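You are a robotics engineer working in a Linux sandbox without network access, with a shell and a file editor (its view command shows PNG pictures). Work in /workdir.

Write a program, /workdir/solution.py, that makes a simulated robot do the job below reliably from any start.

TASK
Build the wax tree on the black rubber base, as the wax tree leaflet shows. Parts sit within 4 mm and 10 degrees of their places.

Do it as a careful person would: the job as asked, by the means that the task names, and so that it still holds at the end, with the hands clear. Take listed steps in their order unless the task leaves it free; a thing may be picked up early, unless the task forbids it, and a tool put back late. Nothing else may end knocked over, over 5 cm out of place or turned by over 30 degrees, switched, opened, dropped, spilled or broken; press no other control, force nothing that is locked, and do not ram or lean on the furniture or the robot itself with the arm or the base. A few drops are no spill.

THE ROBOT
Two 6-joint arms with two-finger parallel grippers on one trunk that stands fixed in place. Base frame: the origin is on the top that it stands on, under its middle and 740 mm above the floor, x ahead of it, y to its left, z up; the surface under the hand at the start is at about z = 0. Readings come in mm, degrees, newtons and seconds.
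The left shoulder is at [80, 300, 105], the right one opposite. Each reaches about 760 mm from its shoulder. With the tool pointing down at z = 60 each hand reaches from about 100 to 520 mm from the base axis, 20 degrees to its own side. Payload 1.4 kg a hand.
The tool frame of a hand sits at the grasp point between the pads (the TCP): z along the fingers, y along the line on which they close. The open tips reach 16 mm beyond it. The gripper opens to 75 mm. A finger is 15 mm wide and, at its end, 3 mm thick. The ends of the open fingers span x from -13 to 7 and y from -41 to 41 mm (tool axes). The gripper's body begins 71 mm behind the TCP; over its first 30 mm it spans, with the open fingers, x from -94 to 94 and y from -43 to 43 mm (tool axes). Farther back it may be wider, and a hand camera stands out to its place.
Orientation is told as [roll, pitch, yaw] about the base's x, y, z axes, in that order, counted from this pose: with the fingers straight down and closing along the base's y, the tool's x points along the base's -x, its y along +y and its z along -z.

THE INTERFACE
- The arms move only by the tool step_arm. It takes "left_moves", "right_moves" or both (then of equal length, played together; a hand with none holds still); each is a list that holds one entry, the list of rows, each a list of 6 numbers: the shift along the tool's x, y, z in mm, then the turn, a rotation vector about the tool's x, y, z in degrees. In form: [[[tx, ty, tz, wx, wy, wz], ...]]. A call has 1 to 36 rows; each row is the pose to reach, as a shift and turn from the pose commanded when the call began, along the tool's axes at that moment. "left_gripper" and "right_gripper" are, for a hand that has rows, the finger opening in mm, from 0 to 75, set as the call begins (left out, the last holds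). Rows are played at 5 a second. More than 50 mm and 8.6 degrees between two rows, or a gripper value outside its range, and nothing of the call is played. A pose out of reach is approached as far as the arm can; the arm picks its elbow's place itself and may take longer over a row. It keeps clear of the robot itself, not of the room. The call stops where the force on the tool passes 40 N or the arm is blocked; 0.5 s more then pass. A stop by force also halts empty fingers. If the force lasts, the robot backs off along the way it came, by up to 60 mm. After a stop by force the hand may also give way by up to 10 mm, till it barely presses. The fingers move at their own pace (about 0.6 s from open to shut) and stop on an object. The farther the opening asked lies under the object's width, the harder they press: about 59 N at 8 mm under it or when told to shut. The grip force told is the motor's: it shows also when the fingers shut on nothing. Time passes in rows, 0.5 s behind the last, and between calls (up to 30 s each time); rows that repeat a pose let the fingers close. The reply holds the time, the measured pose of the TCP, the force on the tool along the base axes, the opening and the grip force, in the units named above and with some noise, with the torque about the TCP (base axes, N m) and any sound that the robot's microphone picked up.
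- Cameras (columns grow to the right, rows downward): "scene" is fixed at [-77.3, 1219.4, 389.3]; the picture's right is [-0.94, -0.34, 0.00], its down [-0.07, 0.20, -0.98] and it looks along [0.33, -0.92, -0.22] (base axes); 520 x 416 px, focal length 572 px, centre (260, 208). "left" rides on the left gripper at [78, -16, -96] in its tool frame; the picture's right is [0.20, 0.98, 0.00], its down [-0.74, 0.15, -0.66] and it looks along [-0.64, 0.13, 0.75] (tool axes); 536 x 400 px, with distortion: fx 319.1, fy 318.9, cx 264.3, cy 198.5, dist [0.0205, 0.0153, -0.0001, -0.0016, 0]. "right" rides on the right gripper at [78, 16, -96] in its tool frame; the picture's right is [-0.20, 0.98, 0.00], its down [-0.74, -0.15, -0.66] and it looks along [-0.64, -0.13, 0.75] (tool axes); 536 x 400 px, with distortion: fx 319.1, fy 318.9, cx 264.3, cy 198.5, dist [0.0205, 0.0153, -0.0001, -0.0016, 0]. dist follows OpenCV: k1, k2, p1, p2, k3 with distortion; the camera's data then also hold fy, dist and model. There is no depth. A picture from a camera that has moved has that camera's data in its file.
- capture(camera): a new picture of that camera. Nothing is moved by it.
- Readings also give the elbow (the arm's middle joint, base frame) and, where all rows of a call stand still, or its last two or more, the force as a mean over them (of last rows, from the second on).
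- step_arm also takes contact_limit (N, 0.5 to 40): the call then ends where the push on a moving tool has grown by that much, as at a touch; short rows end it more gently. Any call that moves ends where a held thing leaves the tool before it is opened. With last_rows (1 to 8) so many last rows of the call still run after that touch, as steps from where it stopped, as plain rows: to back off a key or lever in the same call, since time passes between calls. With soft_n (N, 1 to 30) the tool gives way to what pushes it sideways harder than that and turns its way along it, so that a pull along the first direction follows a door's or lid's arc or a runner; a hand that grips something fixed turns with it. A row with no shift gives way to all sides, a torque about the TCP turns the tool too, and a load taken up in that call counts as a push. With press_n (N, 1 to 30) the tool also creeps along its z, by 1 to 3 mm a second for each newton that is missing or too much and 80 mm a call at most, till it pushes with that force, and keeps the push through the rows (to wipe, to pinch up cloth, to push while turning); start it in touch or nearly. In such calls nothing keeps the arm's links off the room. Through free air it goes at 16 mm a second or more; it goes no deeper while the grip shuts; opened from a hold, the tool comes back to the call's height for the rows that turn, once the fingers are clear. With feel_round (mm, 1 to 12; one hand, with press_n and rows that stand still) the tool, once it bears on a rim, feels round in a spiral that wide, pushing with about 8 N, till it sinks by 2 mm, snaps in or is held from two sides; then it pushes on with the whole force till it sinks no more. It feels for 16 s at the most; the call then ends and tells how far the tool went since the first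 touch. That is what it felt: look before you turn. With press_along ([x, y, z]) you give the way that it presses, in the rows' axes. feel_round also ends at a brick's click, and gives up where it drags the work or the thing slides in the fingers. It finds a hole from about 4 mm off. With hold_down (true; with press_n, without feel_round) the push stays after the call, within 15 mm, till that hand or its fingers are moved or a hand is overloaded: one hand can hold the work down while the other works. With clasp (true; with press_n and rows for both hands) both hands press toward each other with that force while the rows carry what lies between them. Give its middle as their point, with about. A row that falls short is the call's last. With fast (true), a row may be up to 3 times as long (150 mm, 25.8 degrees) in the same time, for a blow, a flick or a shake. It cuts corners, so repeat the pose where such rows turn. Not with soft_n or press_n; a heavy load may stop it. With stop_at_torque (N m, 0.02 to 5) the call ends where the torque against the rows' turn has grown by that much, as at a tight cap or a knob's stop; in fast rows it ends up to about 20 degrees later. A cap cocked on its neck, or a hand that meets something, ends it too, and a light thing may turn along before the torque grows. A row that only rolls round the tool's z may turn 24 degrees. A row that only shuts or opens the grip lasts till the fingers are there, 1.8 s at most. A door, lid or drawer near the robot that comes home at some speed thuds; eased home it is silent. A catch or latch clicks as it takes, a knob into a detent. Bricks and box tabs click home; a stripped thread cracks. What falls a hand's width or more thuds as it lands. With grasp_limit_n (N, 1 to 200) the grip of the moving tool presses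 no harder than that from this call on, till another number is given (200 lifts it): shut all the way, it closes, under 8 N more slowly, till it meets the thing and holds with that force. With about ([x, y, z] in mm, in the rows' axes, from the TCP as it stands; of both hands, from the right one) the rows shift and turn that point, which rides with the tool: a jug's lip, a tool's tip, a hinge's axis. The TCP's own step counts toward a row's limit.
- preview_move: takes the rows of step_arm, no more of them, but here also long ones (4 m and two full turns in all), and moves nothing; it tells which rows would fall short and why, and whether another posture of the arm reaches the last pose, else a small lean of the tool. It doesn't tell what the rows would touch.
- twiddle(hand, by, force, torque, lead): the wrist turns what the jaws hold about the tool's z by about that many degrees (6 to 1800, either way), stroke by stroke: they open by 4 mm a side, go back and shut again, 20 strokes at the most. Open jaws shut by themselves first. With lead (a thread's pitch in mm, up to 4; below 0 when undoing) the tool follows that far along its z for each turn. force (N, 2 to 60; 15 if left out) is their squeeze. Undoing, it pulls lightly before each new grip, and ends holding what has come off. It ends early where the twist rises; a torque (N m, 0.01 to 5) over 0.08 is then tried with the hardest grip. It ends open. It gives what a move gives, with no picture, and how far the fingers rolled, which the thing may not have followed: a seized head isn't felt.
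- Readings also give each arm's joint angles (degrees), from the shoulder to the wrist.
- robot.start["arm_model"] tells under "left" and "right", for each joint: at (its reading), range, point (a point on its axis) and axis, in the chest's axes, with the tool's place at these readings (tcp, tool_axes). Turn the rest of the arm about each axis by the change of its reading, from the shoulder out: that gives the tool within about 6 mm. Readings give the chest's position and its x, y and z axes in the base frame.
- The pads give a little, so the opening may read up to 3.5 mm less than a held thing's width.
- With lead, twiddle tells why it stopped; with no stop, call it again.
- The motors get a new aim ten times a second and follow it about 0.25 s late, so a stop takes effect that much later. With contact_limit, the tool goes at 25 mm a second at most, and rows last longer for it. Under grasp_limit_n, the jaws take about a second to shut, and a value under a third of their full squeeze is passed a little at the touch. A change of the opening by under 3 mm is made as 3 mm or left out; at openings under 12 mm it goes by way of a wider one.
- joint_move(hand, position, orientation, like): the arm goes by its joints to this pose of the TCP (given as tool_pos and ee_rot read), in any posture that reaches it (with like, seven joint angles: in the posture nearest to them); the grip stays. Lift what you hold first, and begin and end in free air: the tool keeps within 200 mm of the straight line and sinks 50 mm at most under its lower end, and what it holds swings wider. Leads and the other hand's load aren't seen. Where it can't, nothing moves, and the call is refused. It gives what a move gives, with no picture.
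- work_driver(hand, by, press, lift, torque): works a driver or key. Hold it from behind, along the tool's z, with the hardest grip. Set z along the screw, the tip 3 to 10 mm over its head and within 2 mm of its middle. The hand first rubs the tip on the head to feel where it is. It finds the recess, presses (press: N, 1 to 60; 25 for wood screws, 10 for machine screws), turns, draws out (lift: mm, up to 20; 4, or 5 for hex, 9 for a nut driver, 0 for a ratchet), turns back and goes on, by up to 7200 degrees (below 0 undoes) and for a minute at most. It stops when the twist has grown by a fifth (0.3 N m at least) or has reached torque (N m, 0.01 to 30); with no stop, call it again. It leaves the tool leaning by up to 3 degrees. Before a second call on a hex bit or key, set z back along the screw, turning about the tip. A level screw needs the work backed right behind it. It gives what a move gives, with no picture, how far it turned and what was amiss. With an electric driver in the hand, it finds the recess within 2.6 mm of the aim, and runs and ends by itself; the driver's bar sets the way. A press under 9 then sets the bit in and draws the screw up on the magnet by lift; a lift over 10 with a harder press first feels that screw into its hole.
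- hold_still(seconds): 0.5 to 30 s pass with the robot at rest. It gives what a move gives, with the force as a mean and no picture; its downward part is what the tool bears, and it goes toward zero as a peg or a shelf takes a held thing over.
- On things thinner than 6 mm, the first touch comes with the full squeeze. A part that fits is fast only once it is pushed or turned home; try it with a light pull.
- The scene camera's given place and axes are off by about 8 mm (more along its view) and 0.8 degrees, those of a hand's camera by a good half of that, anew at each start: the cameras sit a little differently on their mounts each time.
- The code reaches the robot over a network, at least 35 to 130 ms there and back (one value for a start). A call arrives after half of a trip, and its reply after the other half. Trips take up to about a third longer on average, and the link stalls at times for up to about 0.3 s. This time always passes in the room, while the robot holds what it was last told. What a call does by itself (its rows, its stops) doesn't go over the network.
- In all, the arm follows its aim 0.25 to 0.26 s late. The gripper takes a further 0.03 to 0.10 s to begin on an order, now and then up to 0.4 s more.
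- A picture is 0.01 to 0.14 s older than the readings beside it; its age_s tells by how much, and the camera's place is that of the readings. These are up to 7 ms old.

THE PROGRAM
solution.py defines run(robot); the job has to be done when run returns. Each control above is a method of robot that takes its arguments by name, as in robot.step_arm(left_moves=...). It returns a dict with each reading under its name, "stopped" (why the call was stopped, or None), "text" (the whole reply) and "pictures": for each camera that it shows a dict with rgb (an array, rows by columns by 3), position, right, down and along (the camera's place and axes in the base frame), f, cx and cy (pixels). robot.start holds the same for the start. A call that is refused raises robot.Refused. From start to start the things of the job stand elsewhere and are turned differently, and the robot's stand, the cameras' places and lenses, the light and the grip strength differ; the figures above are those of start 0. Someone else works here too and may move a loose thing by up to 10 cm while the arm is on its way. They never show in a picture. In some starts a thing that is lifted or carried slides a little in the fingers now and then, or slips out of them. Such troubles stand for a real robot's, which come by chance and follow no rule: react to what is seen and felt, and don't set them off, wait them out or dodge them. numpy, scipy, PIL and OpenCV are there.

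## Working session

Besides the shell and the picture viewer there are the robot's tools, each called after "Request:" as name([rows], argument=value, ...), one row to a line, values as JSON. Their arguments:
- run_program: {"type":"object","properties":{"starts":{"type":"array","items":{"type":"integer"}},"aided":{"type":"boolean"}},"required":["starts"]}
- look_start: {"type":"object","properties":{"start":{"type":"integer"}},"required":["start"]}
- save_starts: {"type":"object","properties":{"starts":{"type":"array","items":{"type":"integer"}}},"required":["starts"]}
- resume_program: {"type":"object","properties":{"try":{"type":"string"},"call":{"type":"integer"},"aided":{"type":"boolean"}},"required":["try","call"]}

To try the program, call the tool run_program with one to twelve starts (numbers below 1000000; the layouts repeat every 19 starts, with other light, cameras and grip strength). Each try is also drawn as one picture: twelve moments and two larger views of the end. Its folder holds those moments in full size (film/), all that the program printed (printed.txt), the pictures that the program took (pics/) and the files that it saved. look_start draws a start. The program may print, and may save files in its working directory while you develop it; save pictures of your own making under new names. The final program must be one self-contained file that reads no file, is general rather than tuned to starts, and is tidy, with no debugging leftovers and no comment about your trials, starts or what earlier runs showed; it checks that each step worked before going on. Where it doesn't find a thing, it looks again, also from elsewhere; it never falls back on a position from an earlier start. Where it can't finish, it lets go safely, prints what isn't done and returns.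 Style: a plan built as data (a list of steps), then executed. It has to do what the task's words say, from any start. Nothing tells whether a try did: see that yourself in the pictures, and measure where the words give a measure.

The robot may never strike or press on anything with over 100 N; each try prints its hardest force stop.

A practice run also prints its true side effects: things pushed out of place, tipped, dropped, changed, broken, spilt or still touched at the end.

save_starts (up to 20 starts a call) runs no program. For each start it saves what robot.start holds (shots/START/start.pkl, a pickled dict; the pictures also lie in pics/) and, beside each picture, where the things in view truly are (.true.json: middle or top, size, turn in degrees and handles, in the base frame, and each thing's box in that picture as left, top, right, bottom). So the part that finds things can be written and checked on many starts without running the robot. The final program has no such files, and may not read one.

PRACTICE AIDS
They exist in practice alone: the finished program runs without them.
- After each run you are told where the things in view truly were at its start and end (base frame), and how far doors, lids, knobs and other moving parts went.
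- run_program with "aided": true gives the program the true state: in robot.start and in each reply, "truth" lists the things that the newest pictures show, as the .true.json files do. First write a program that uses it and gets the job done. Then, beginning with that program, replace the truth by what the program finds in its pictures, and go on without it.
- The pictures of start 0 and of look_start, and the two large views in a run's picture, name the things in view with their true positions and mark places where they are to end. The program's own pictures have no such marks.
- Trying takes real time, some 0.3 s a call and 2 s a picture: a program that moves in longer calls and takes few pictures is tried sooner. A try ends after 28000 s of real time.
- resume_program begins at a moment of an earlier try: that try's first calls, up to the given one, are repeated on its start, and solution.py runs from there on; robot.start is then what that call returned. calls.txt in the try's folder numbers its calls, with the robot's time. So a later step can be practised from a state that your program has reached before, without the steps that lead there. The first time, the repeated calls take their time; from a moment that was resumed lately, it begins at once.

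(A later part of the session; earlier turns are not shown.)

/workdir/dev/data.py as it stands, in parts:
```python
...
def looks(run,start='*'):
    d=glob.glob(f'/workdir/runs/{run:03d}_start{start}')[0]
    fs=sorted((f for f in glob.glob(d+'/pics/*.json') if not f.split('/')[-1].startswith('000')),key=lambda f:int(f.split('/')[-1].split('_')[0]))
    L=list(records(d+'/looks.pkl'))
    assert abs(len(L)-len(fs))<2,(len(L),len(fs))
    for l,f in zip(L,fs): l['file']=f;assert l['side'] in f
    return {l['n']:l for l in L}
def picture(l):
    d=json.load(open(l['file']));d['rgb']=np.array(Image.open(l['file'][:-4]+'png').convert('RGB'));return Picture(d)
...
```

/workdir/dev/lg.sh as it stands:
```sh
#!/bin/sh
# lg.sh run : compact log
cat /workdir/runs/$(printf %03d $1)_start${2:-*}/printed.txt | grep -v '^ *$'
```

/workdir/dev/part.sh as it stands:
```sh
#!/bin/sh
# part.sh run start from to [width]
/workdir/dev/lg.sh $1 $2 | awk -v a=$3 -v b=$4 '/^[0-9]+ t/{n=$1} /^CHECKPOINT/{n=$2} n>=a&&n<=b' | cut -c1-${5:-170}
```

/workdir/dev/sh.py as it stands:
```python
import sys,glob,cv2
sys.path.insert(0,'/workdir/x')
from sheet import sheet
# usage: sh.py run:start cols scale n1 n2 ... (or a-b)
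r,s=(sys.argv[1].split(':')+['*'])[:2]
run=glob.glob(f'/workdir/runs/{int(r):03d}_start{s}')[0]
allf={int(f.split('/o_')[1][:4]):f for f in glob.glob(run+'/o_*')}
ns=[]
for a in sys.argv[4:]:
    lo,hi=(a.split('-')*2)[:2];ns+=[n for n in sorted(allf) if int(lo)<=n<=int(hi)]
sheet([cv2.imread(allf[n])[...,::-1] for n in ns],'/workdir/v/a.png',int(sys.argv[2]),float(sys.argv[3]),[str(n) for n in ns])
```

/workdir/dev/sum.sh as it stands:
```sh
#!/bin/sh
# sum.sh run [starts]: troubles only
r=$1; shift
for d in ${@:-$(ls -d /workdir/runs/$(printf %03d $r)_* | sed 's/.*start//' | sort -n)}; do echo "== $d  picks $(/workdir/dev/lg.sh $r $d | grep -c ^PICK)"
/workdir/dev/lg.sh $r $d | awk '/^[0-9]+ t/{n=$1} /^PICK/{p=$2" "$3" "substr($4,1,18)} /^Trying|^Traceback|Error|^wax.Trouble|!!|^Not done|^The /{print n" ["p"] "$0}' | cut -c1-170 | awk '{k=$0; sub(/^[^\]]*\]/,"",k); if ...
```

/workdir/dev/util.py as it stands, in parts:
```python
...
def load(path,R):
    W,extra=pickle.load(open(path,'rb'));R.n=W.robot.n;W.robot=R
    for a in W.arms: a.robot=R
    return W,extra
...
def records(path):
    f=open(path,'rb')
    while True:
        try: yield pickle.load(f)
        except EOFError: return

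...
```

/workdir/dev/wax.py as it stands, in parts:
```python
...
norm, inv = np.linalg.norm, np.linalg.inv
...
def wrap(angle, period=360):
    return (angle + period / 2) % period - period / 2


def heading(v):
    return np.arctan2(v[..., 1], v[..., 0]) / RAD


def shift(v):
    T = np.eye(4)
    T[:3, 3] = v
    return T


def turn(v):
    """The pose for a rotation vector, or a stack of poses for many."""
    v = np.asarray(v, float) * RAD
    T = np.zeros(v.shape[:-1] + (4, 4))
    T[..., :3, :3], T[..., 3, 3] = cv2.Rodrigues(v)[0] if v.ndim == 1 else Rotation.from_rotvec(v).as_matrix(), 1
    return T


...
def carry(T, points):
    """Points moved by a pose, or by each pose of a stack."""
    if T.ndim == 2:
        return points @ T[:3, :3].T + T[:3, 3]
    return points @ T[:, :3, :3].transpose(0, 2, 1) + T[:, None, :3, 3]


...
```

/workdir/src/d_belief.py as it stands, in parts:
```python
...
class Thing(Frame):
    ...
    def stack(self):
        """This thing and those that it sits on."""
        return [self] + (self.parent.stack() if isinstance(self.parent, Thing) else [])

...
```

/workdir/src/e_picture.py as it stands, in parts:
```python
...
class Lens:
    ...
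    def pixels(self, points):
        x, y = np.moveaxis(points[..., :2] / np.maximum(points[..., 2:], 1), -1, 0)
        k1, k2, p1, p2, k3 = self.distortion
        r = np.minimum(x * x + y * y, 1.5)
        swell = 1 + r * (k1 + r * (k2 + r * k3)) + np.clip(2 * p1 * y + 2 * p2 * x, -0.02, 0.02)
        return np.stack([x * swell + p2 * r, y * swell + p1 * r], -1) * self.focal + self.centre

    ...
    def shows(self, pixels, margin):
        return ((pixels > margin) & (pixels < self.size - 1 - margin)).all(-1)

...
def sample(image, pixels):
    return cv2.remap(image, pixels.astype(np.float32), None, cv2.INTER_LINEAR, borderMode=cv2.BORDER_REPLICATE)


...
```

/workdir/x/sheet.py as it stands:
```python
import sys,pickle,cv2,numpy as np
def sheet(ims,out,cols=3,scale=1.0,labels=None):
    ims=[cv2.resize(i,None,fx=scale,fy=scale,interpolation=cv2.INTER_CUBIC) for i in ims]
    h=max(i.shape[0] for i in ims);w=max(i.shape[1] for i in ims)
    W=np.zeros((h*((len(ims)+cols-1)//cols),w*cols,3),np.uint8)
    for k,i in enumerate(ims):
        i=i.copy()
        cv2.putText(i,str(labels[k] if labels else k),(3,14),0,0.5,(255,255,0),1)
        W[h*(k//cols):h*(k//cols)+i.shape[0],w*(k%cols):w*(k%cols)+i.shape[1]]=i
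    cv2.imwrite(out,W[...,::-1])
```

```bash
cd /workdir; dev/sum.sh 20 | cut -c1-330; python3 dev/rel.py s 20
```

```text
== 9  picks 5
4 []    !! 5 ["left joints allow a turn about the tool's z of: [100.0, -150.0]"]
18 []    !! 20 ["right joints allow a turn about the tool's z of: [100.0, -100.0]"]
166 [102 left button(286.5,257.6] Trying again to set the sprue button into the base: the left hand does not come to rest at its goal.
174 [170 left button(286.8,257.5] Trying again to set the sprue button into the base: the left arm fell short.
   x3
197 [188 left button(286.9,257.5] Trying again to set the sprue button into the base: no hand can bring a button to its seat.
   x12
TREE 
== 10  picks 6
4 []    !! 5 ["left joints allow a turn about the tool's z of: [100.0, -150.0]"]
16 []    !! 18 ["right joints allow a turn about the tool's z of: [120.0, -120.0]"]
136 [121 left wheel(192.3,154.0,] Trying again to set the first wheel on the button: the button is not where it should be.
   x3
221 [166 left wheel(192.2,156.3,] Trying again to set the first wheel on the button: the wheel is not where it should be.
237 [223 left wheel(226.0,314.1,] Trying again to set the first wheel on the button: the button is not where it should be.
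   x2
255 [223 left wheel(226.0,314.1,] Trying again to set the first wheel on the button: the wheel is not where it should be.
281 [265 left wheel(194.4,152.7,] Trying again to set the first wheel on the button: the button is not where it should be.
   x3
422 [311 left wheel(199.4,153.3,] Trying again to set the first wheel on the button: the left hand does not come to rest at its goal.
429 [311 left wheel(199.4,153.3,] Trying again to set the first wheel on the button: the button is not where it should be.
   x2
TREE 
== 11  picks 22
4 []    !! 5 ["left joints allow a turn about the tool's z of: [100.0, -150.0]"]
14 []    !! 16 ["right joints allow a turn about the tool's z of: [120.0, -120.0]"]
TREE wh(45.6 l1 y-1) ri(2.8 l3 y-1) wh(29.8 l3 y16) dr(3.3 l4 y0) dr(2.9 l1 y-1) dr(3.3 l8 y6) dr(3.1 l7 y-6) dr(3.3 l7 y-1) st(45.8 l1 y2) cr(2.9 l0 y5) cr(3.3 l7 y1) cr(2.9 l0 y-1) ri(3.2 l8 y4) ri(3.2 l8 y-5) ri(3.1 l7 y-3) cr(3.1 l0 y0) ri(3.3 l8 y3) cr(3.0 l0 y2) wh(45.9 l1 y1) bu(8.1 l3 y15)
== 12  picks 20
4 []    !! 5 ["left joints allow a turn about the tool's z of: [100.0, -150.0]"]
14 []    !! 15 ["right joints allow a turn about the tool's z of: [120.0, -120.0]"]
617 [603 left wheel(591.2,246.6,]    !! moved 619 rubber sprue base [343. -28.  13.] [288. -61.  13.]
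711 [603 left wheel(591.2,246.6,] Trying again to set the third wheel on the second: the wheel is not where it should be.
TREE wh(45.8 l1 y-2) ri(3.4 l6 y12) wh(30.7 l8 y2) dr(3.1 l6 y-1) dr(3.1 l0 y-2) dr(3.4 l5 y0) dr(3.0 l7 y-4) bu(6.8 l7 y-13) st(45.9 l1 y-1) cr(3.1 l8 y-4) cr(3.2 l8 y8) ri(3.3 l5 y-17) cr(3.1 l7 y6) ri(3.2 l8 y1) cr(3.2 l8 y13) ri(3.5 l8 y13) cr(3.0 l0 y-9) ri(3.4 l7 y-16) wh(46.0 l1 y-5) dr(3.1 l7 y4)
== 13  picks 22
4 []    !! 5 ["left joints allow a turn about the tool's z of: [100.0, -150.0]"]
16 []    !! 18 ["right joints allow a turn about the tool's z of: [150.0, -90.0]"]
673 [667 right wheel(139.6,201.2,] Trying again to set the third wheel on the second: the wheel is not where it should be.
839 [826 left drop(300.6,197.5,4] Trying again to set the drops into the third wheel: the drop is not where it should be.
TREE wh(29.2 l2 y-11) dr(3.1 l7 y0) dr(3.2 l4 y1) st(46.0 l0 y-2) wh(45.9 l0 y0) dr(3.2 l6 y-0) dr(3.1 l5 y2) cr(3.2 l6 y3) cr(3.0 l0 y-0) ri(3.1 l6 y1) bu(8.5 l1 y3) cr(3.1 l1 y-3) ri(3.3 l8 y-4) ri(3.2 l7 y-4) cr(3.1 l7 y0) cr(3.2 l8 y1) ri(3.2 l8 y5) ri(3.2 l7 y-5) dr(3.2 l7 y-3) wh(45.9 l1 y1)
== 14  picks 24
4 []    !! 5 ["left joints allow a turn about the tool's z of: [170.0, -70.0]"]
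12 []    !! 14 ["right joints allow a turn about the tool's z of: [120.0, -120.0]"]
1100 [1088 left star(185.4,-229.9,] Trying again to set the star on top: the left arm does not reach that far.
TREE bu(8.2 l1 y-3) dr(3.0 l0 y1) dr(3.2 l1 y-5) wh(45.9 l1 y-1) wh(29.4 l1 y-4) wh(45.8 l1 y1) dr(3.3 l7 y3) cr(3.0 l0 y1) ri(3.1 l1 y3) dr(3.2 l7 y3) cr(3.1 l0 y-0) cr(3.0 l0 y1) ri(3.2 l7 y-1) cr(2.9 l0 y3) ri(3.2 l8 y5) ri(3.2 l8 y-4) dr(3.0 l5 y-0) cr(3.1 l1 y1) ri(3.2 l8 y4) st(45.9 l0 y-2)
A ri 9 leaning 0.67 yaw rms 2.2 max 3.6 before yaw rms 1.4 nudges 6.4 sinks 1.00
A cr 8 leaning 0.50 yaw rms 1.3 max 2.2 before yaw rms 1.0 nudges 6.1 sinks 1.38
A dr 9 leaning 0.89 yaw rms 2.8 max 6.9 before yaw rms 1.0 nudges 8.3 sinks 1.11
B ri 8 leaning 0.38 yaw rms 1.5 max 2.5 before yaw rms 1.2 nudges 5.6 sinks 1.12
B cr 7 leaning 0.14 yaw rms 1.6 max 2.8 before yaw rms 1.1 nudges 5.3 sinks 1.00
B dr 4 leaning 1.00 yaw rms 1.6 max 2.4 before yaw rms 1.0 nudges 5.2 sinks 1.25
C ri 8 leaning 0.38 yaw rms 3.4 max 7.3 before yaw rms 2.9 nudges 7.8 sinks 2.12
C cr 5 leaning 0.40 yaw rms 2.7 max 4.2 before yaw rms 1.4 nudges 6.0 sinks 2.00
C dr 7 leaning 0.71 yaw rms 1.2 max 2.3 before yaw rms 1.6 nudges 6.0 sinks 2.00
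```

```bash
cd /workdir/dev; cat > tr.py <<'E'
# tr.py run start [from to]: changes of the true tree
from util import *
import glob
d=glob.glob(f'/workdir/runs/{int(sys.argv[1]):03d}_start{sys.argv[2]}')[0]
lo,hi=map(int,sys.argv[3:5]) if len(sys.argv)>3 else (0,99999)
state={}
for l in records(d+'/looks.pkl'):
    T=l['truth'] or []
    for t in T:
        if 'base' in t['name']: state['base']=(*t['centre'][:2],t['yaw'])
    if 'base' not in state: continue
    b=np.array(state['base'][:2]);out=[]
    for t in T:
        c=np.array(t['centre'])
        if not t['name'].startswith('wax') or norm(c[:2]-b)>36: continue
        nm=t['name'].split()[1][:2].replace('ru','wh').replace('sp','bu');z=c[2]
        zs={'bu':[28],'wh':[66,112,158],'ri':[60],'cr':[102],'dr':[151],'st':[199]}[nm]
        if min(abs(z-np.array(zs)))>2: continue
        key=nm+(str(int(round((z-20)/46))) if nm=='wh' else '' if nm in('bu','st') else '@%d'%(round(heading(c[:2]-b)/24)*24))
        v=(round(wrap(t['yaw'],72 if nm=='wh' else 180)),t['tilt'])
        o=state.get(key)
        if o is None or abs(wrap(o[0]-v[0],72 if nm=='wh' else 180))>1 or abs(o[1]-v[1])>3: out.append(f'{key}:{v[0]}/{v[1]}');state[key]=v
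    if out and lo<=l['n']<=hi: print(l['n'],state['base'],' '.join(out))
E
python3 tr.py 20 12 560 800; ./part.sh 20 12 603 716 130 | grep -v 'nudge\|error\|in seat\|TREE' | awk 'NR<14 || NR>40' | head -70
```

```text
596 (343.0, -28.0, -34.0) cr@96:-2/8 cr@-48:34/2
620 (288.0, -61.0, -45.0) bu:-76/0 wh2:17/0 ri@48:-74/8 ri@-24:58/8 ri@-120:-39/7 ri@120:5/7 ri@-168:49/7 wh1:-14/0 cr@72:-27/1 cr@144:66/8 cr@-72:23/7 cr@0:63/8 cr@-144:-59/8
625 (288.0, -61.0, -45.0) cr@0:61/8
678 (288.0, -61.0, -45.0) ri@-96:-39/7
773 (288.0, -61.0, -45.0) wh3:16/2
603 t762.3 look r wh0.96/93/1 wh0.93/56/2 ba1.00/30/2 cr0.98/49/3 ri0.97/60/2 ri0.92/25/3 ri1.00/31/1 cr1.00/31/2 ri1.00/14/0 st0.
CHECKPOINT 603
CHECKPOINT 603
PICK 603 left wheel(591.2,246.6,-0.1 y20 l0.1 e5 m0) width 19 tilt 30
      glide left [-4. 44. 50. 59. -8. 13.] err [-0.03 -0.09 -0.26  0.41 -0.02  0.04] [585. 249. 104.] F [-0.5 -0.1 -0.1]
605 t767.3 look l wh0.99/120/1
      glide left [-4. 43. 59. 51. -8. 13.] err [ 0.01  0.58 -0.35  0.48  0.14  0.06] [586. 249.  69.] F [ 4.6 -0.4  1. ]
607 t769.2 look l wh0.98/235/1
      glide left [-4. 43. 65. 45. -8. 13.] err [-0.01  0.14 -0.92  0.76  0.13  0.09] [587. 248.  48.] F [ 1.8 -0.3  1. ]
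609 t771.1 look l wh0.98/275/1
611 t773.0 look l wh0.98/278/0
613 t774.2 look l wh0.98/276/1
      grip (0,) 17.9 27.9
647 t811.6 look r wh*0.64/77/1 crMISS crMISS crMISS
649 t813.9 look l wh*0.90/224/1 crMISS crMISS crMISS
650 t813.9 look r wh*0.62/79/0 crMISS crMISS crMISS
652 t816.0 look l wh*0.91/224/1 crMISS crMISS crMISS
653 t816.0 look r crMISS crMISS crMISS
      SINK 7.5 [ 0.03  0.13 -0.08  0.11 -0.    0.01] F [-1.4  0.5 -0.7]
655 t818.8 look l wh*0.93/224/0 crMISS crMISS crMISS
656 t818.8 look r crMISS crMISS crMISS
      SINK 7.3 [-0.11  0.05  0.01  0.02  0.1  -0.  ] F [-3.4  1.7 -1. ]
658 t821.7 look l wh*0.93/225/0 crMISS crMISS crMISS
659 t821.7 look r wh*0.62/77/0 crMISS crMISS crMISS
      SINK 6.6 [-0.02  0.09  0.03  0.08 -0.01 -0.01] F [-2.5  2.   0. ]
661 t824.6 look l wh*0.92/221/0 crMISS crMISS crMISS
662 t824.6 look r wh*0.62/79/0 crMISS crMISS crMISS
664 t827.0 look l wh*0.93/222/0 crMISS crMISS crMISS
665 t827.0 look r wh*0.67/78/0 crMISS crMISS crMISS
666 t827.0 look l wh*0.92/223/0 crMISS crMISS crMISS
667 t827.0 look r wh*0.63/76/0 crMISS crMISS crMISS
669 t831.2 look l wh*0.92/225/0 crMISS crMISS crMISS
670 t831.2 look r crMISS crMISS crMISS
      SINK 6.2 [ 0.03  0.12 -0.05  0.12  0.01 -0.02] F [-1.3  1.7  0.4]
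672 t834.2 look l wh*0.92/222/0 crMISS crMISS crMISS
673 t834.2 look r wh*0.63/81/0 crMISS crMISS crMISS
      SINK 5.6 [-0.01  0.04  0.07  0.05 -0.01 -0.01] F [-0.7  0.7  0.5]
675 t837.1 look l wh*0.92/221/0 crMISS crMISS crMISS
676 t837.1 look r crMISS crMISS crMISS
      SINK 4.9 [ 0.01  0.09 -0.04  0.07 -0.    0.  ] F [-0.9  0.7 -0.5]
678 t840.0 look l wh*0.91/221/0 crMISS crMISS
679 t840.0 look r wh*0.63/81/0 crMISS crMISS crMISS
681 t842.4 look l wh*0.92/216/0 crMISS crMISS
682 t842.4 look r wh*0.65/78/0 crMISS crMISS crMISS
683 t842.4 look l wh*0.91/219/0 crMISS crMISS
684 t842.4 look r wh*0.66/76/0 crMISS crMISS crMISS
686 t846.0 look l wh*0.91/225/0 crMISS crMISS crMISS
687 t846.0 look r wh*0.63/81/0 crMISS crMISS crMISS
689 t848.5 look l wh*0.90/224/0 crMISS crMISS crMISS
690 t848.5 look r wh*0.62/80/0 crMISS crMISS crMISS
692 t850.9 look l wh*0.91/227/0 crMISS crMISS crMISS
693 t850.9 look r wh*0.65/80/1 crMISS crMISS crMISS
695 t853.2 look l wh*0.93/227/0 crMISS crMISS crMISS
696 t853.2 look r wh*0.62/80/0 crMISS crMISS crMISS
698 t855.5 look l wh*0.91/227/0 crMISS crMISS crMISS
699 t855.5 look r wh*0.63/78/1 crMISS crMISS crMISS
      SINK 7.0 [ 0.04  0.42 -0.08  0.09 -0.03  0.  ] F [-0.8 -0.1  0.4]
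701 t858.4 look l wh*0.91/226/0 crMISS crMISS crMISS
702 t858.4 look r crMISS crMISS crMISS
      SINK 4.5 [-0.01  0.02  0.01  0.02 -0.   -0.  ] F [-1.4  0.9  0.1]
704 t861.4 look l wh*0.91/221/0 crMISS crMISS
705 t861.4 look r crMISS crMISS crMISS
      SINK 4.3 [-0.06  0.6   0.02  0.42  0.11  0.  ] F [-0.5 -0.7  0.2]
707 t863.6 look l wh*0.91/215/0 crMISS crMISS
708 t863.6 look r wh*0.63/81/0 crMISS crMISS crMISS
      SINK 3.9 [ 0.07  0.09 -0.01  0.1  -0.02  0.02] F [-1.5  0.2 -0.3]
710 t865.9 look l wh*0.93/213/0 whMISS crMISS crMISS
711 t865.9 look r wh*0.66/83/0 crMISS crMISS crMISS
Trying again to set the third wheel on the second: the wheel is not where it should be.
      grip (0,) 17.9 27.1
```

```bash
cd /workdir/dev; python3 tr.py 20 12 0 560 | tr '\n' ';' | cut -c1-1800; echo; ./part.sh 20 12 613 626 170 | grep -v 'TREE'; python3 sh.py 20:12 3 0.45 603 620-625 711
```

```text
91 (343.0, -28.0, -34.0) bu:-55/0;139 (343.0, -28.0, -34.0) wh1:34/0;183 (343.0, -28.0, -34.0) ri@168:72/8;221 (343.0, -28.0, -34.0) ri@168:74/8;224 (343.0, -28.0, -34.0) ri@144:73/8 ri@24:-73/2 wh1:32/0;265 (343.0, -28.0, -34.0) ri@-48:30/1;310 (343.0, -28.0, -34.0) ri@-120:-43/4;339 (343.0, -28.0, -34.0) ri@-120:-43/8;340 (343.0, -28.0, -34.0) ri@-144:-43/7;343 (343.0, -28.0, -34.0) ri@96:-4/0;385 (343.0, -28.0, -34.0) wh2:32/0;426 (343.0, -28.0, -34.0) cr@168:69/0;464 (343.0, -28.0, -34.0) cr@-120:-42/0;508 (343.0, -28.0, -34.0) cr@0:-75/8;545 (343.0, -28.0, -34.0) cr@24:-74/3;551 (343.0, -28.0, -34.0) cr@96:-4/7;

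613 t774.2 look l wh0.98/276/1
      grip (0,) 17.9 27.9
615 t776.5 look l wh*0.97/247/0
      glide left [-4. 45. 51. 58. -8. 12.] err [-0.    0.32  0.17 -0.02 -0.02  0.02] [586. 248.  92.] F [-3.6  0.  -2. ]
617 t779.2 look l wh*0.94/246/0
in hand [-0.07  0.19 -0.13  0.15 -0.7   0.74]
      glide right [  0. -28. 110.  84.   0.   0.] err [ 0.2   0.1  -0.14  0.18 -0.09  0.3 ] [ 212. -301.  190.] F [-1.3  0.2  0.2]
   !! moved 619 rubber sprue base [343. -28.  13.] [288. -61.  13.]
      glide left [-48.  24.  53.  76.   2.  -6.] err [ 0.    0.87  0.84  0.9   1.28 -0.01] [346. -20. 214.] F [ 0.   2.3 -2.7]
620 t788.1 look l wh*0.89/232/4 crMISS
      in seat [-0.87  7.15 43.65  2.75  0.95  0.71] sd [0.88 0.9  0.78] on [350.08 -28.47  83.46  -0.01   0.01  -3.9 ]
      glide right [ 16. -37. 119.  52.  35. -29.] err [ 0.04 -0.19  0.2  -1.12 -0.32  0.01] [ 267. -162.  231.] F [-0.8 -0.2 -0.3]
622 t793.1 look l wh*0.89/232/1 crMISS
      in seat [-0.85  7.16 43.63  2.77  0.94  0.72] sd [0.88 0.9  0.78] on [350.08 -28.47  83.46  -0.01   0.01  -3.9 ]
623 t793.1 look r wh*0.73/84/2 crMISS crMISS crMISS
      in seat [-0.42  7.28 44.08  2.67  0.89  0.79] sd [0.7  0.8  0.62] on [350.07 -28.47  83.46  -0.     0.01  -3.9 ]
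      glide left [-48.  20.  68.  65.   2.  -6.] err [ 0.07  0.16 -0.42  1.61  0.11 -0.16] [343. -21. 187.] F [-0.1 -1.   1.1]
625 t795.8 look l wh*0.89/221/0 crMISS crMISS crMISS
      in seat [-4.29  4.46 16.29  0.88  1.03  0.21] sd [0.87 0.9  0.8 ] on [350.07 -28.47  83.46  -0.     0.01  -3.9 ]
626 t795.8 look r wh*0.69/84/0 crMISS crMISS crMISS
      in seat [-4.37  4.38 16.31  0.87  1.04  0.21] sd [0.62 0.79 0.56] on [350.07 -28.47  83.46  -0.     0.01  -3.9 ]
      error [ 14.99 -17.61  -1.46  -1.23  -1.2   -0.13]
      nudge [ 0.    1.4  -1.39  0.    0.   -0.11] got [-0.09  1.11 -1.77  0.43  0.1  -0.12]
```

View /workdir/v/a.png

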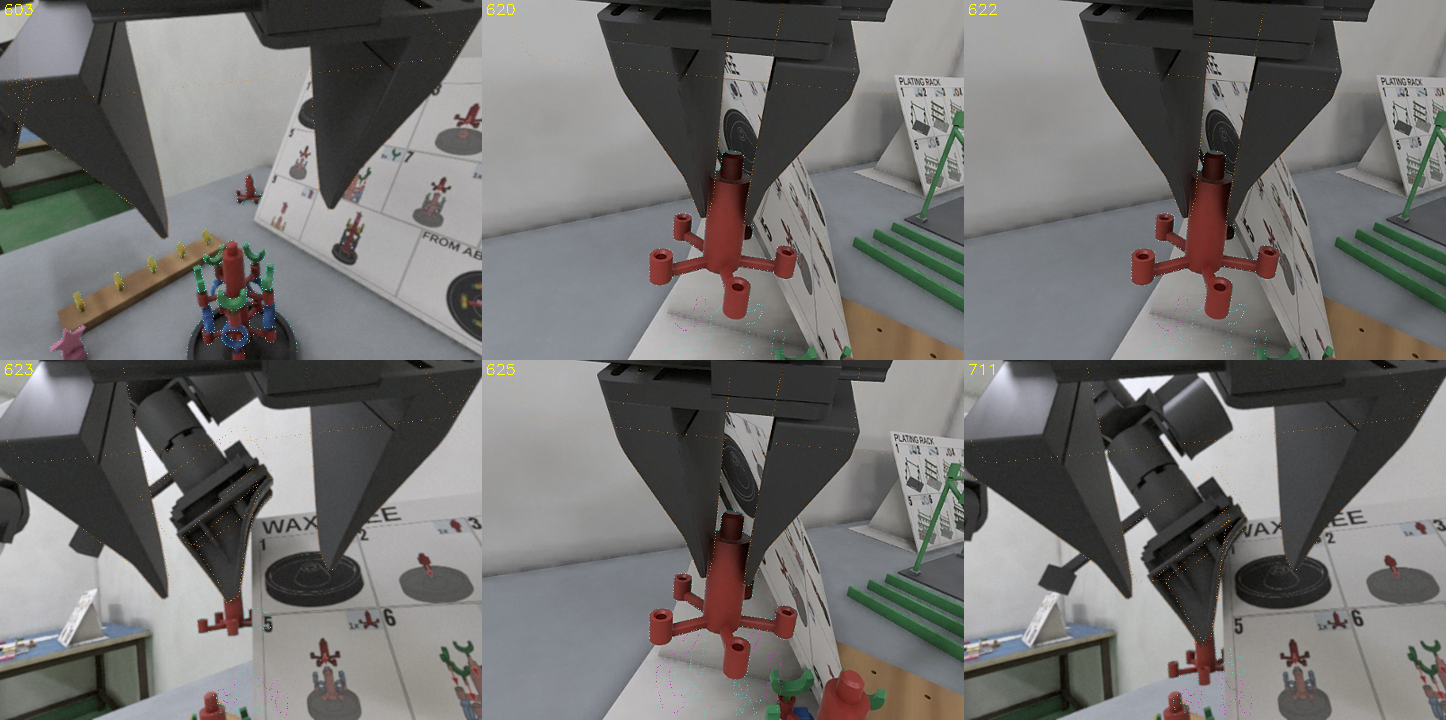

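View /workdir/runs/020_start12/film.png

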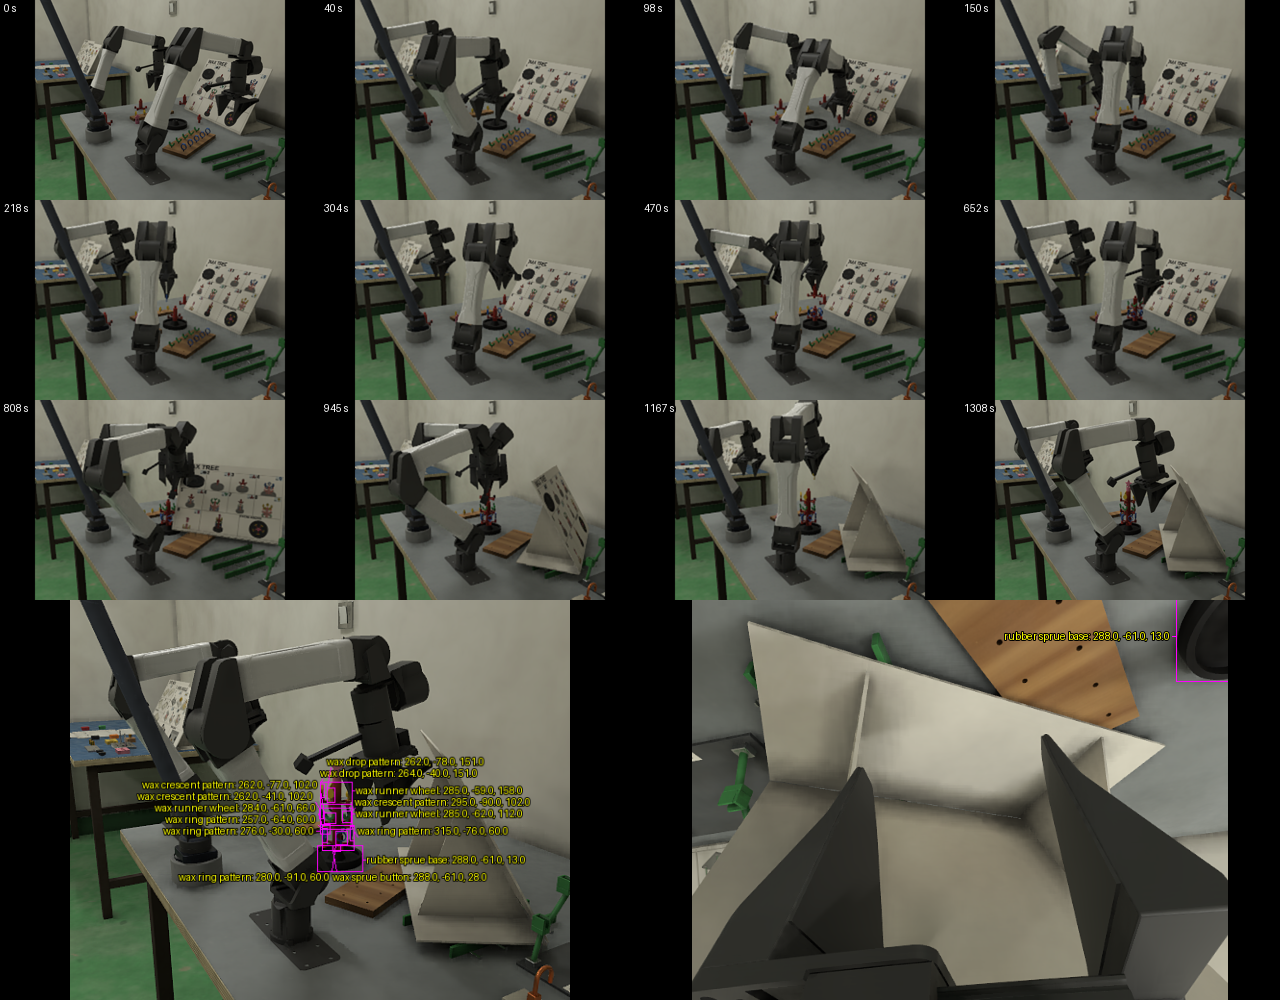

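```bash
cd /workdir; grep -il leaflet x/*.py; python3 - <<'E'
import json,glob
names=set()
for f in glob.glob('shots/*/pics/*.true.json'):
    for t in json.load(open(f))['things']: names.add(t['name'])
print(names)
E
cd dev; cat > t.py <<'E'
from data import *
L=looks(20,11)
C=np.array([[490,y,0] for y in(-200,150)]+[[620,y,200] for y in(-200,150)])
good=[]
for n,l in L.items():
    s=carry(inv(l['cam']),C)
    if (s[:,2]>0).all() and (abs(s[:,0]/s[:,2])<.8).all() and (abs(s[:,1]/s[:,2])<.6).all() and l['tools'][l['side']=='right'][1]>70: good.append((n,l['side'],l['cam'][:3,3].round()))
seen=[];[seen.append(g) for g in good if all(norm(g[2]-s[2])>30 for s in seen)]
print(seen)
sheet([picture(L[g[0]]).rgb.clip(0,255).astype(np.uint8)[::-1,::-1] for g in seen[:6]],'../v/a.png',3,1,[str(g[0]) for g in seen[:6]])
E
OMP_NUM_THREADS=1 python3 t.py
```

```text
{'copper hook', 'wax crescent pattern', 'wax runner wheel', 'wax tree leaflet', 'pronged bar', 'wax ring pattern', 'wax star pattern', 'rubber sprue base', 'wide pattern board', 'narrow pattern board', 'wax sprue button', 'wax drop pattern'}
[(55, 'left', array([282., 302., 115.])), (202, 'left', array([ 77.,  91., 196.])), (460, 'right', array([ 128., -208.,  169.])), (710, 'right', array([ 173., -149.,  286.]))]
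```

View /workdir/v/a.png

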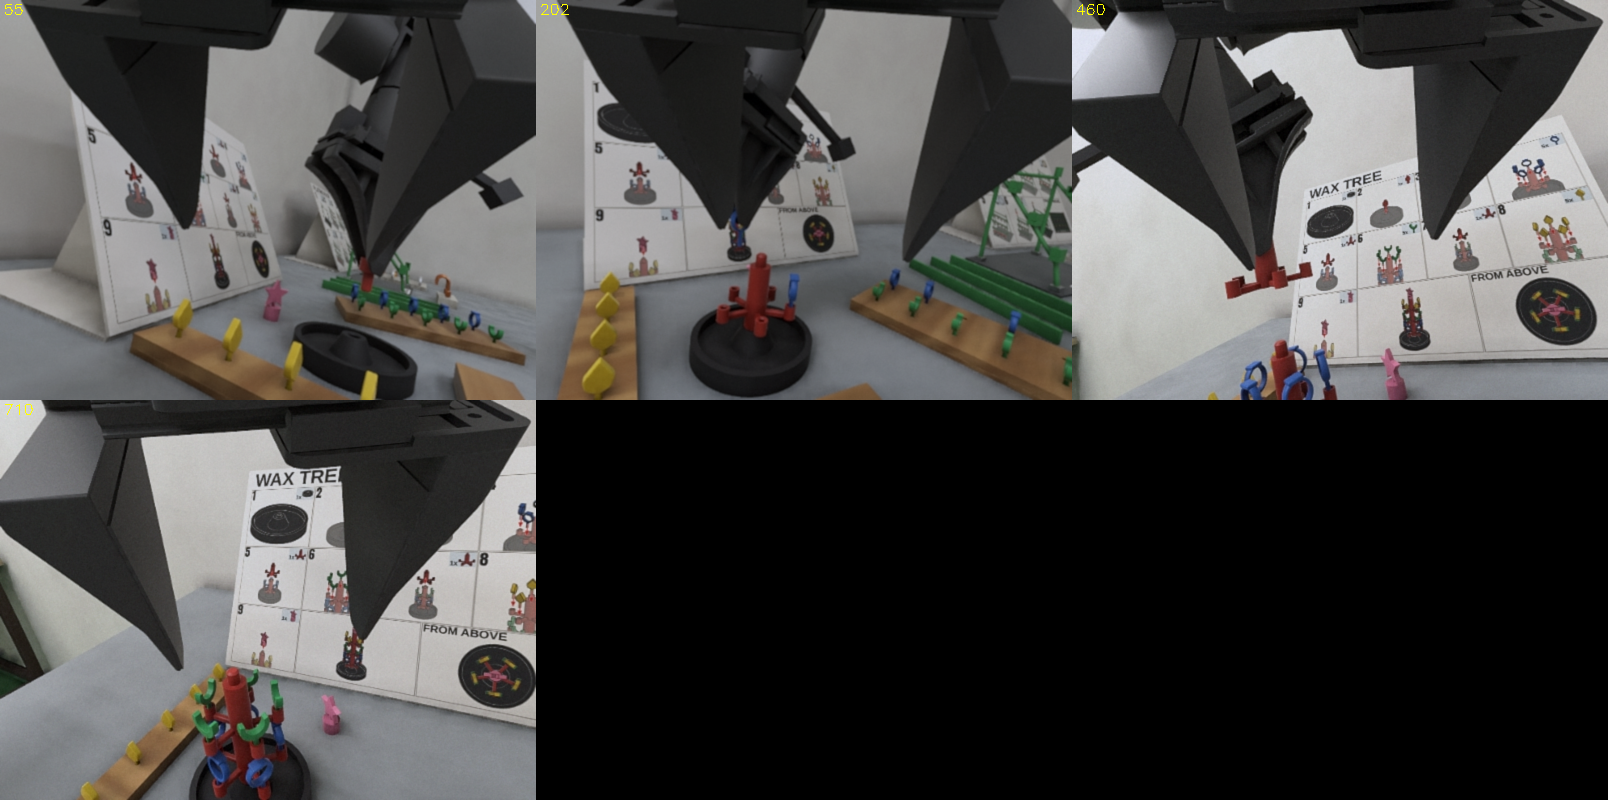

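```bash
cd /workdir/dev; cat > t.py <<'E'
from data import *
out={}
def add(s,T):
    for t in T or []:
        if not t['name'].startswith('wax') or 'leaflet' in t['name']: out.setdefault(s,{}).setdefault(t['name'],(t['centre'],t['size'],t['yaw'],t['tilt'],t['foot_top_z']))
for f in glob.glob('../shots/*/pics/*.true.json'): add(int(f.split('/')[2]),json.load(open(f))['things'])
for s in range(9,15):
    for l in records(f'../runs/020_start{s}/looks.pkl'): add(s,l['truth'])
for s in sorted(out): print(s,out[s].get('rubber sprue base',[0])[0],out[s].get('wax tree leaflet'),out[s].get('sprue block',[0])[0],out[s].get('plating rack frame',[0])[0])
for k,v in out[11].items(): print(k,v)
E
OMP_NUM_THREADS=1 python3 t.py
```

```text
0 [385.0, 41.0, 13.0] None 0 0
1 [365.0, 10.0, 13.0] None 0 0
2 [375.0, 365.0, 13.0] None 0 0
3 [374.0, -38.0, 13.0] ([599.0, -83.0, 133.0], [420.0, 193.0, 265.0], -88.0, 0, [0.0, 265.0]) 0 0
4 [373.0, 230.0, 13.0] None 0 0
5 [339.0, -26.0, 13.0] None 0 0
6 [356.0, 237.0, 13.0] None 0 0
7 [290.0, 70.0, 13.0] None 0 0
8 [377.0, 256.0, 13.0] None 0 0
9 [349.0, 256.0, 13.0] None 0 0
10 [424.0, -14.0, 13.0] None 0 0
11 [334.0, -17.0, 13.0] None 0 0
12 [343.0, -28.0, 13.0] None 0 0
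13 [349.0, 88.0, 13.0] None 0 0
14 [392.0, 84.0, 13.0] None 0 0
15 [361.0, -64.0, 13.0] None 0 0
16 [337.0, 183.0, 13.0] None 0 0
17 [339.0, -37.0, 13.0] None 0 0
18 [381.0, -15.0, 13.0] None 0 0
rubber sprue base ([334.0, -17.0, 13.0], [110.0, 110.0, 26.0], 18.0, 0, [0.0, 26.0])
```

```bash
cd /workdir/dev; cat > t.py <<'E'
from data import *
L=looks(18,3)
P=shift([498,-82,0])@turn(2*Z)@turn(28*Y)
u,v=np.meshgrid(np.arange(-240,240),np.arange(320,-20,-1));W=carry(P,np.stack([0*u,-u,v],-1).reshape(-1,3).astype(float))
res=[]
for n,l in list(L.items()):
    if l['tools'][l['side']=='right'][1]<70 or n<40 or any(norm(l['cam'][:3,3]-r[3])<30 for r in res): continue
    p=picture(l);s=carry(inv(l['cam']),W);px=p.pixels(s);ok=p.shows(px,0)&(s[:,2]>0)
    im=sample(p.rgb,px.reshape(*u.shape,2))*ok.reshape(u.shape)[...,None]
    res.append(((im.mean(2)>100).mean(),n,im.clip(0,255).astype(np.uint8),l['cam'][:3,3]))
res.sort(key=lambda r:-r[0])
for r in res:
    for x in(30,240,450): r[2][::4,x]=(255,0,0)
    for y in(23,320): r[2][y,::4]=(255,0,0)
sheet([r[2] for r in res[:6]],'../v/a.png',3,1.2,[f'{r[1]} {r[3].round()}' for r in res[:6]])
E
OMP_NUM_THREADS=1 python3 t.py
```

```text
(no output)
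```

View /workdir/v/a.png

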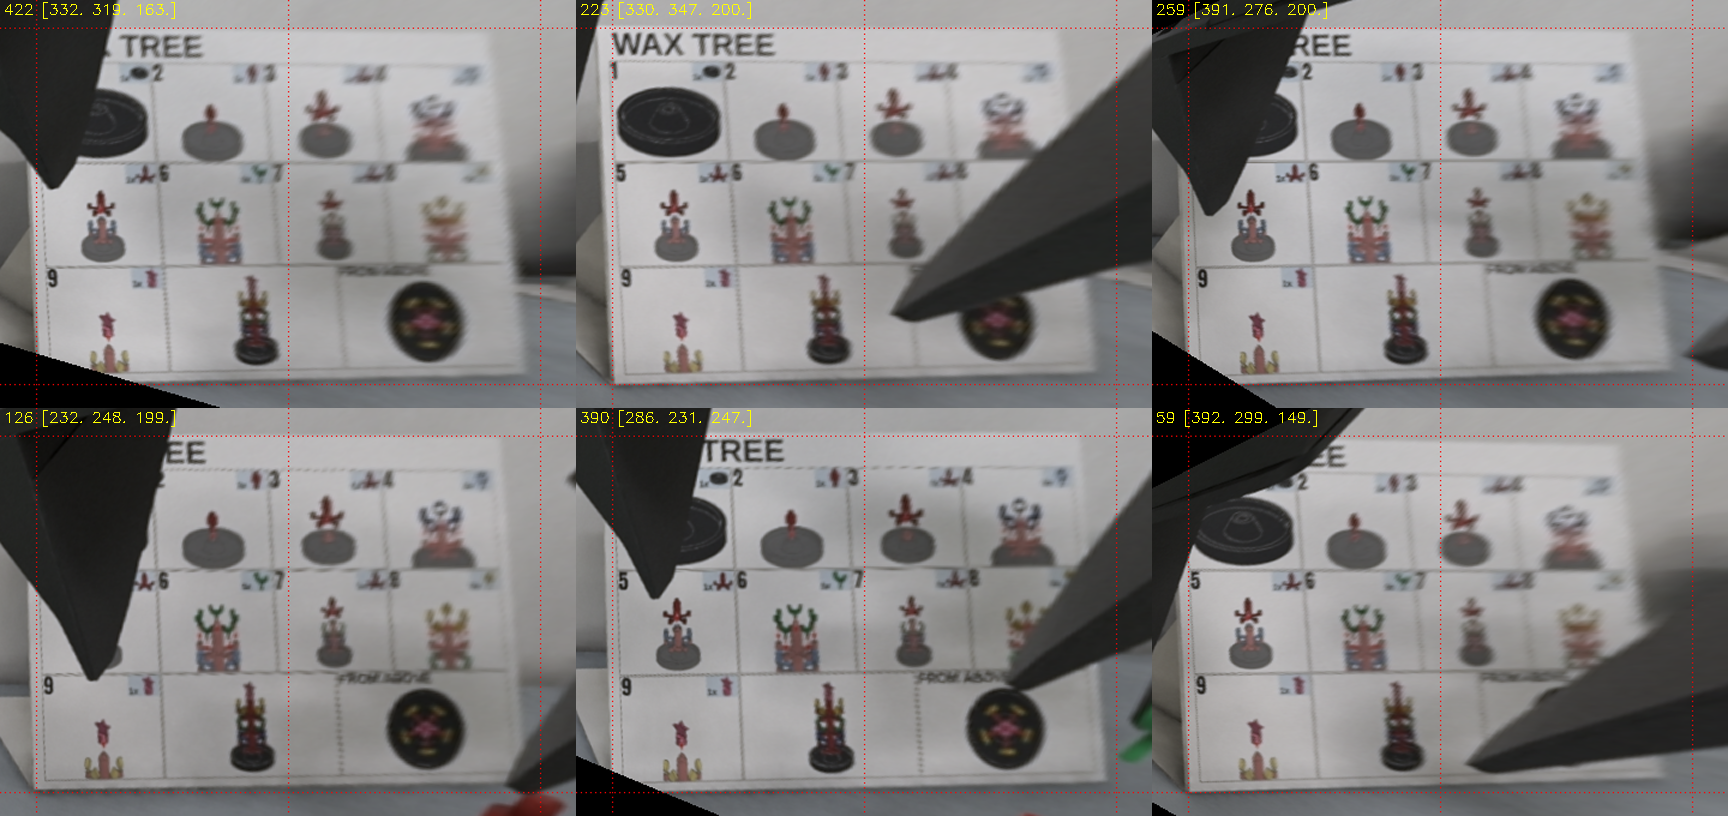

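```bash
cd /workdir/dev; ./part.sh 20 10 92 137 150 | grep -v 'TREE\|nudge'; python3 sh.py 20:10 4 0.36 100-121 136
```

```text
92 t152.1 look r ba0.95/113/1 dr0.93/27/0 dr0.96/27/0 bu*0.84/64/0
      in seat [-1.3   1.04 22.09  0.69 -0.05  1.52] sd [0.53 0.61 0.23] on [394.38 -10.96   0.49   0.36   0.14  -0.47]
93 t152.1 look l dr1.00/18/0 buMISS
      in seat [-1.3   1.04 22.08  0.69 -0.05  1.52] sd [0.53 0.61 0.23] on [394.37 -10.96   0.49   0.36   0.14  -0.47]
      error [-2.48 -2.1  -0.69  0.46  0.12 -0.1 ]
95 t153.6 look r ba0.95/115/0 dr0.93/27/1 dr0.96/27/0 bu*0.89/64/0
      in seat [-1.07  0.83 22.01  0.63 -0.1   1.52] sd [0.44 0.51 0.22] on [394.37 -10.95   0.49   0.36   0.14  -0.46]
96 t153.6 look l dr1.00/18/0 buMISS
      in seat [-1.07  0.83 22.01  0.63 -0.1   1.52] sd [0.44 0.51 0.22] on [394.37 -10.95   0.49   0.36   0.14  -0.46]
      error [-1.5  -1.35 -0.64  0.48  0.08 -0.1 ]
98 t155.1 look r ba0.96/111/0 dr0.93/27/1 dr0.96/27/0 bu*0.86/65/0
      in seat [-1.08  0.83 21.97  0.62 -0.09  1.5 ] sd [0.44 0.51 0.22] on [394.37 -10.94   0.48   0.36   0.14  -0.45]
99 t155.1 look l dr1.00/18/0 buMISS
      in seat [-1.08  0.83 21.97  0.62 -0.09  1.5 ] sd [0.44 0.51 0.22] on [394.37 -10.93   0.48   0.36   0.14  -0.45]
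      error [-1.56 -1.41 -0.62  0.47  0.08 -0.1 ]
101 t157.3 look r ba0.96/116/0 dr0.96/27/0 dr0.96/27/0 bu*0.86/65/0
      in seat [-0.27  0.14 21.84  0.49 -0.25  1.5 ] sd [0.2  0.22 0.22] on [394.37 -10.92   0.48   0.35   0.14  -0.44]
102 t157.3 look l dr1.00/18/0 buMISS
      in seat [-0.27  0.14 21.84  0.49 -0.25  1.5 ] sd [0.2  0.22 0.22] on [394.37 -10.92   0.48   0.35   0.14  -0.44]
      error [ 1.69  1.22 -0.53  0.56 -0.04 -0.1 ]
104 t158.8 look r ba0.95/117/1 dr0.96/27/0 dr0.96/27/0 bu*0.86/65/0
      in seat [-0.43  0.29 21.92  0.51 -0.21  1.49] sd [0.23 0.26 0.21] on [394.37 -10.91   0.48   0.35   0.14  -0.43]
105 t158.8 look l dr1.00/18/0 buMISS
      in seat [-0.43  0.29 21.92  0.51 -0.21  1.49] sd [0.23 0.26 0.21] on [394.37 -10.9    0.48   0.35   0.14  -0.43]
      SINK 8.1 [ 0.01  1.    0.02 -0.09  0.02 -0.01] F [1.3 0.8 1.3]
107 t161.0 look r ba0.97/121/0 dr1.00/27/1 dr0.93/29/0 bu*0.82/50/0
      in seat [ 0.1  -0.26 14.6   0.11 -0.56  1.53] sd [0.3  0.32 0.24] on [394.35 -10.88   0.48   0.35   0.14  -0.44]
108 t161.0 look l dr1.00/18/0
      in seat [ 0.1  -0.26 14.6   0.11 -0.56  1.53] sd [0.3  0.32 0.24] on [394.35 -10.87   0.48   0.35   0.14  -0.43]
      PRESS 0 [ 0.    0.61  2.24 -2.85  0.    0.  ] got [ 0.    0.24  2.42 -3.09 -0.03  0.01] F [0.3 0.3 3.9]
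111 t164.6 look r ba0.99/137/1 bu*0.74/39/0 dr0.96/27/3 dr0.97/29/0
      in seat [-0.37  0.21  2.99  0.41 -0.33  1.52] sd [0.4  0.4  0.25] on [394.34 -10.97   0.47   0.34   0.14  -0.41]
112 t164.6 look l dr1.00/18/0
      in seat [-0.37  0.21  2.99  0.41 -0.33  1.52] sd [0.4  0.4  0.25] on [394.35 -10.96   0.47   0.34   0.14  -0.41]
      grip (29.6,) 29.5 0.2
114 t166.4 look r ba0.97/140/0 bu0.97/68/1 dr0.93/27/2 dr0.97/29/0
      in seat [-0.59  0.24  0.1   1.22  1.2  -2.3 ] sd [0.35 0.49 0.39] on [394.42 -11.     0.47   0.34   0.13   3.45]
115 t166.4 look l dr1.00/18/0
      in seat [-0.59  0.24  0.1   1.22  1.2  -2.3 ] sd [0.35 0.49 0.39] on [394.42 -10.99   0.47   0.34   0.13   3.45]
      glide right [38. 27. 79. 47.  5. -2.] err [-0.1  -0.07  0.03  0.07 -0.    0.  ] [390. -15.  94.] F [2.1 1.3 0.7]
117 t169.1 look r ba0.96/102/0 bu1.00/51/2 dr1.00/25/6 dr0.96/25/0
      in seat [-0.4   0.07  0.12  0.66  0.76 -0.03] sd [0.28 0.36 0.37] on [394.61 -10.64   0.47   0.34   0.14   1.17]
118 t169.1 look l dr1.00/18/0 buMISS
      in seat [-0.4   0.07  0.12  0.66  0.76 -0.03] sd [0.28 0.36 0.37] on [394.61 -10.64   0.47   0.34   0.14   1.17]
      glide left [  0. -28. 110.  84.   0.   0.] err [ 0.17 -0.04 -0.09 -0.01 -0.2   0.32] [218. 299. 191.] F [-0.2  0.5 -0.2]
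      glide right [ 56.  18.  83.  82.  -3. -43.] err [-0.06 -0.11  0.57 -0.57  0.05  0.26] [245. -77. 129.] F [ 0.  -1.3 -0.9]
121 t178.7 look r wh0.85/132/4 ba0.93/88/2 st1.00/54/2 bu0.97/29/1
CHECKPOINT 121
CHECKPOINT 121
PICK 121 left wheel(192.3,154.0,-0.0 y3 l0.2 e3 m0) width 19 tilt 25
      glide right [  0. -28. 110.  84.   0.   0.] err [ 0.49 -0.08 -0.14  0.3  -0.29  0.19] [ 177. -304.  186.] F [ 0.8 -1.6  1. ]
      glide left [-39. -15. 121.  81. -24. 100.] err [ 0.01 -0.09  0.03  0.04 -0.04 -0.26] [196. 156. 107.] F [-0.6 -0.1  0.5]
124 t195.8 look l wh0.97/131/0 whMISS stMISS cr0.97/30/1
      glide left [-38. -14. 128.  73. -24. 101.] err [-0.16  0.15 -0.01  0.17  0.04 -0.16] [195. 157.  73.] F [0.5 0.5 0.5]
126 t197.9 look l wh0.98/237/2 cr0.85/33/3 whMISS stMISS
      glide left [-38. -12. 133.  66. -24. 100.] err [-0.05 -0.02  0.32  0.23 -0.03 -0.16] [193. 159.  43.] F [ 0.7 -1.   0.2]
128 t199.8 look l wh0.99/272/1 whMISS stMISS LOST ['wheel(270.5,31.9,0.2 y63 l0.3 e4 m2)']
      error [ 3.65 -1.94 -1.28 -0.34 -0.51 -0.  ]
130 t201.8 look l wh0.99/274/1 stMISS
      grip (0,) 18.2 25.4
132 t204.2 look l wh*0.97/246/1 stMISS
      glide left [-39. -14. 123.  79. -24. 100.] err [ 0.19  0.04 -0.04  0.1   0.    0.2 ] [195. 157.  96.] F [ 0.9 -0.2 -0.6]
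134 t206.9 look l wh*0.96/246/0 cr1.00/31/1 stMISS
in hand [ 0.35  0.02 -0.15 -0.44  0.02 -0.03]
      glide left [-43.  28.  68.  63.  -6.  16.] err [ 0.1  -0.02  0.44 -0.42 -0.04  0.23] [391.  -8. 131.] F [-0.5  0.4  0. ]
136 t211.8 look l wh*0.91/246/1 buMISS cr0.94/36/3 cr0.97/37/3 cr0.97/31/7 ri0.85/34/5 ri0.91/34/3 ri0.89/38/3
      in seat [ 2.3   0.94 51.26  0.46 -0.39 -0.31] sd [0.88 1.13 0.54] on [394.76 -10.64   8.71   1.3    0.34 -98.86]
Trying again to set the first wheel on the button: the button is not where it should be.
      grip (0,) 18.0 25.5
```

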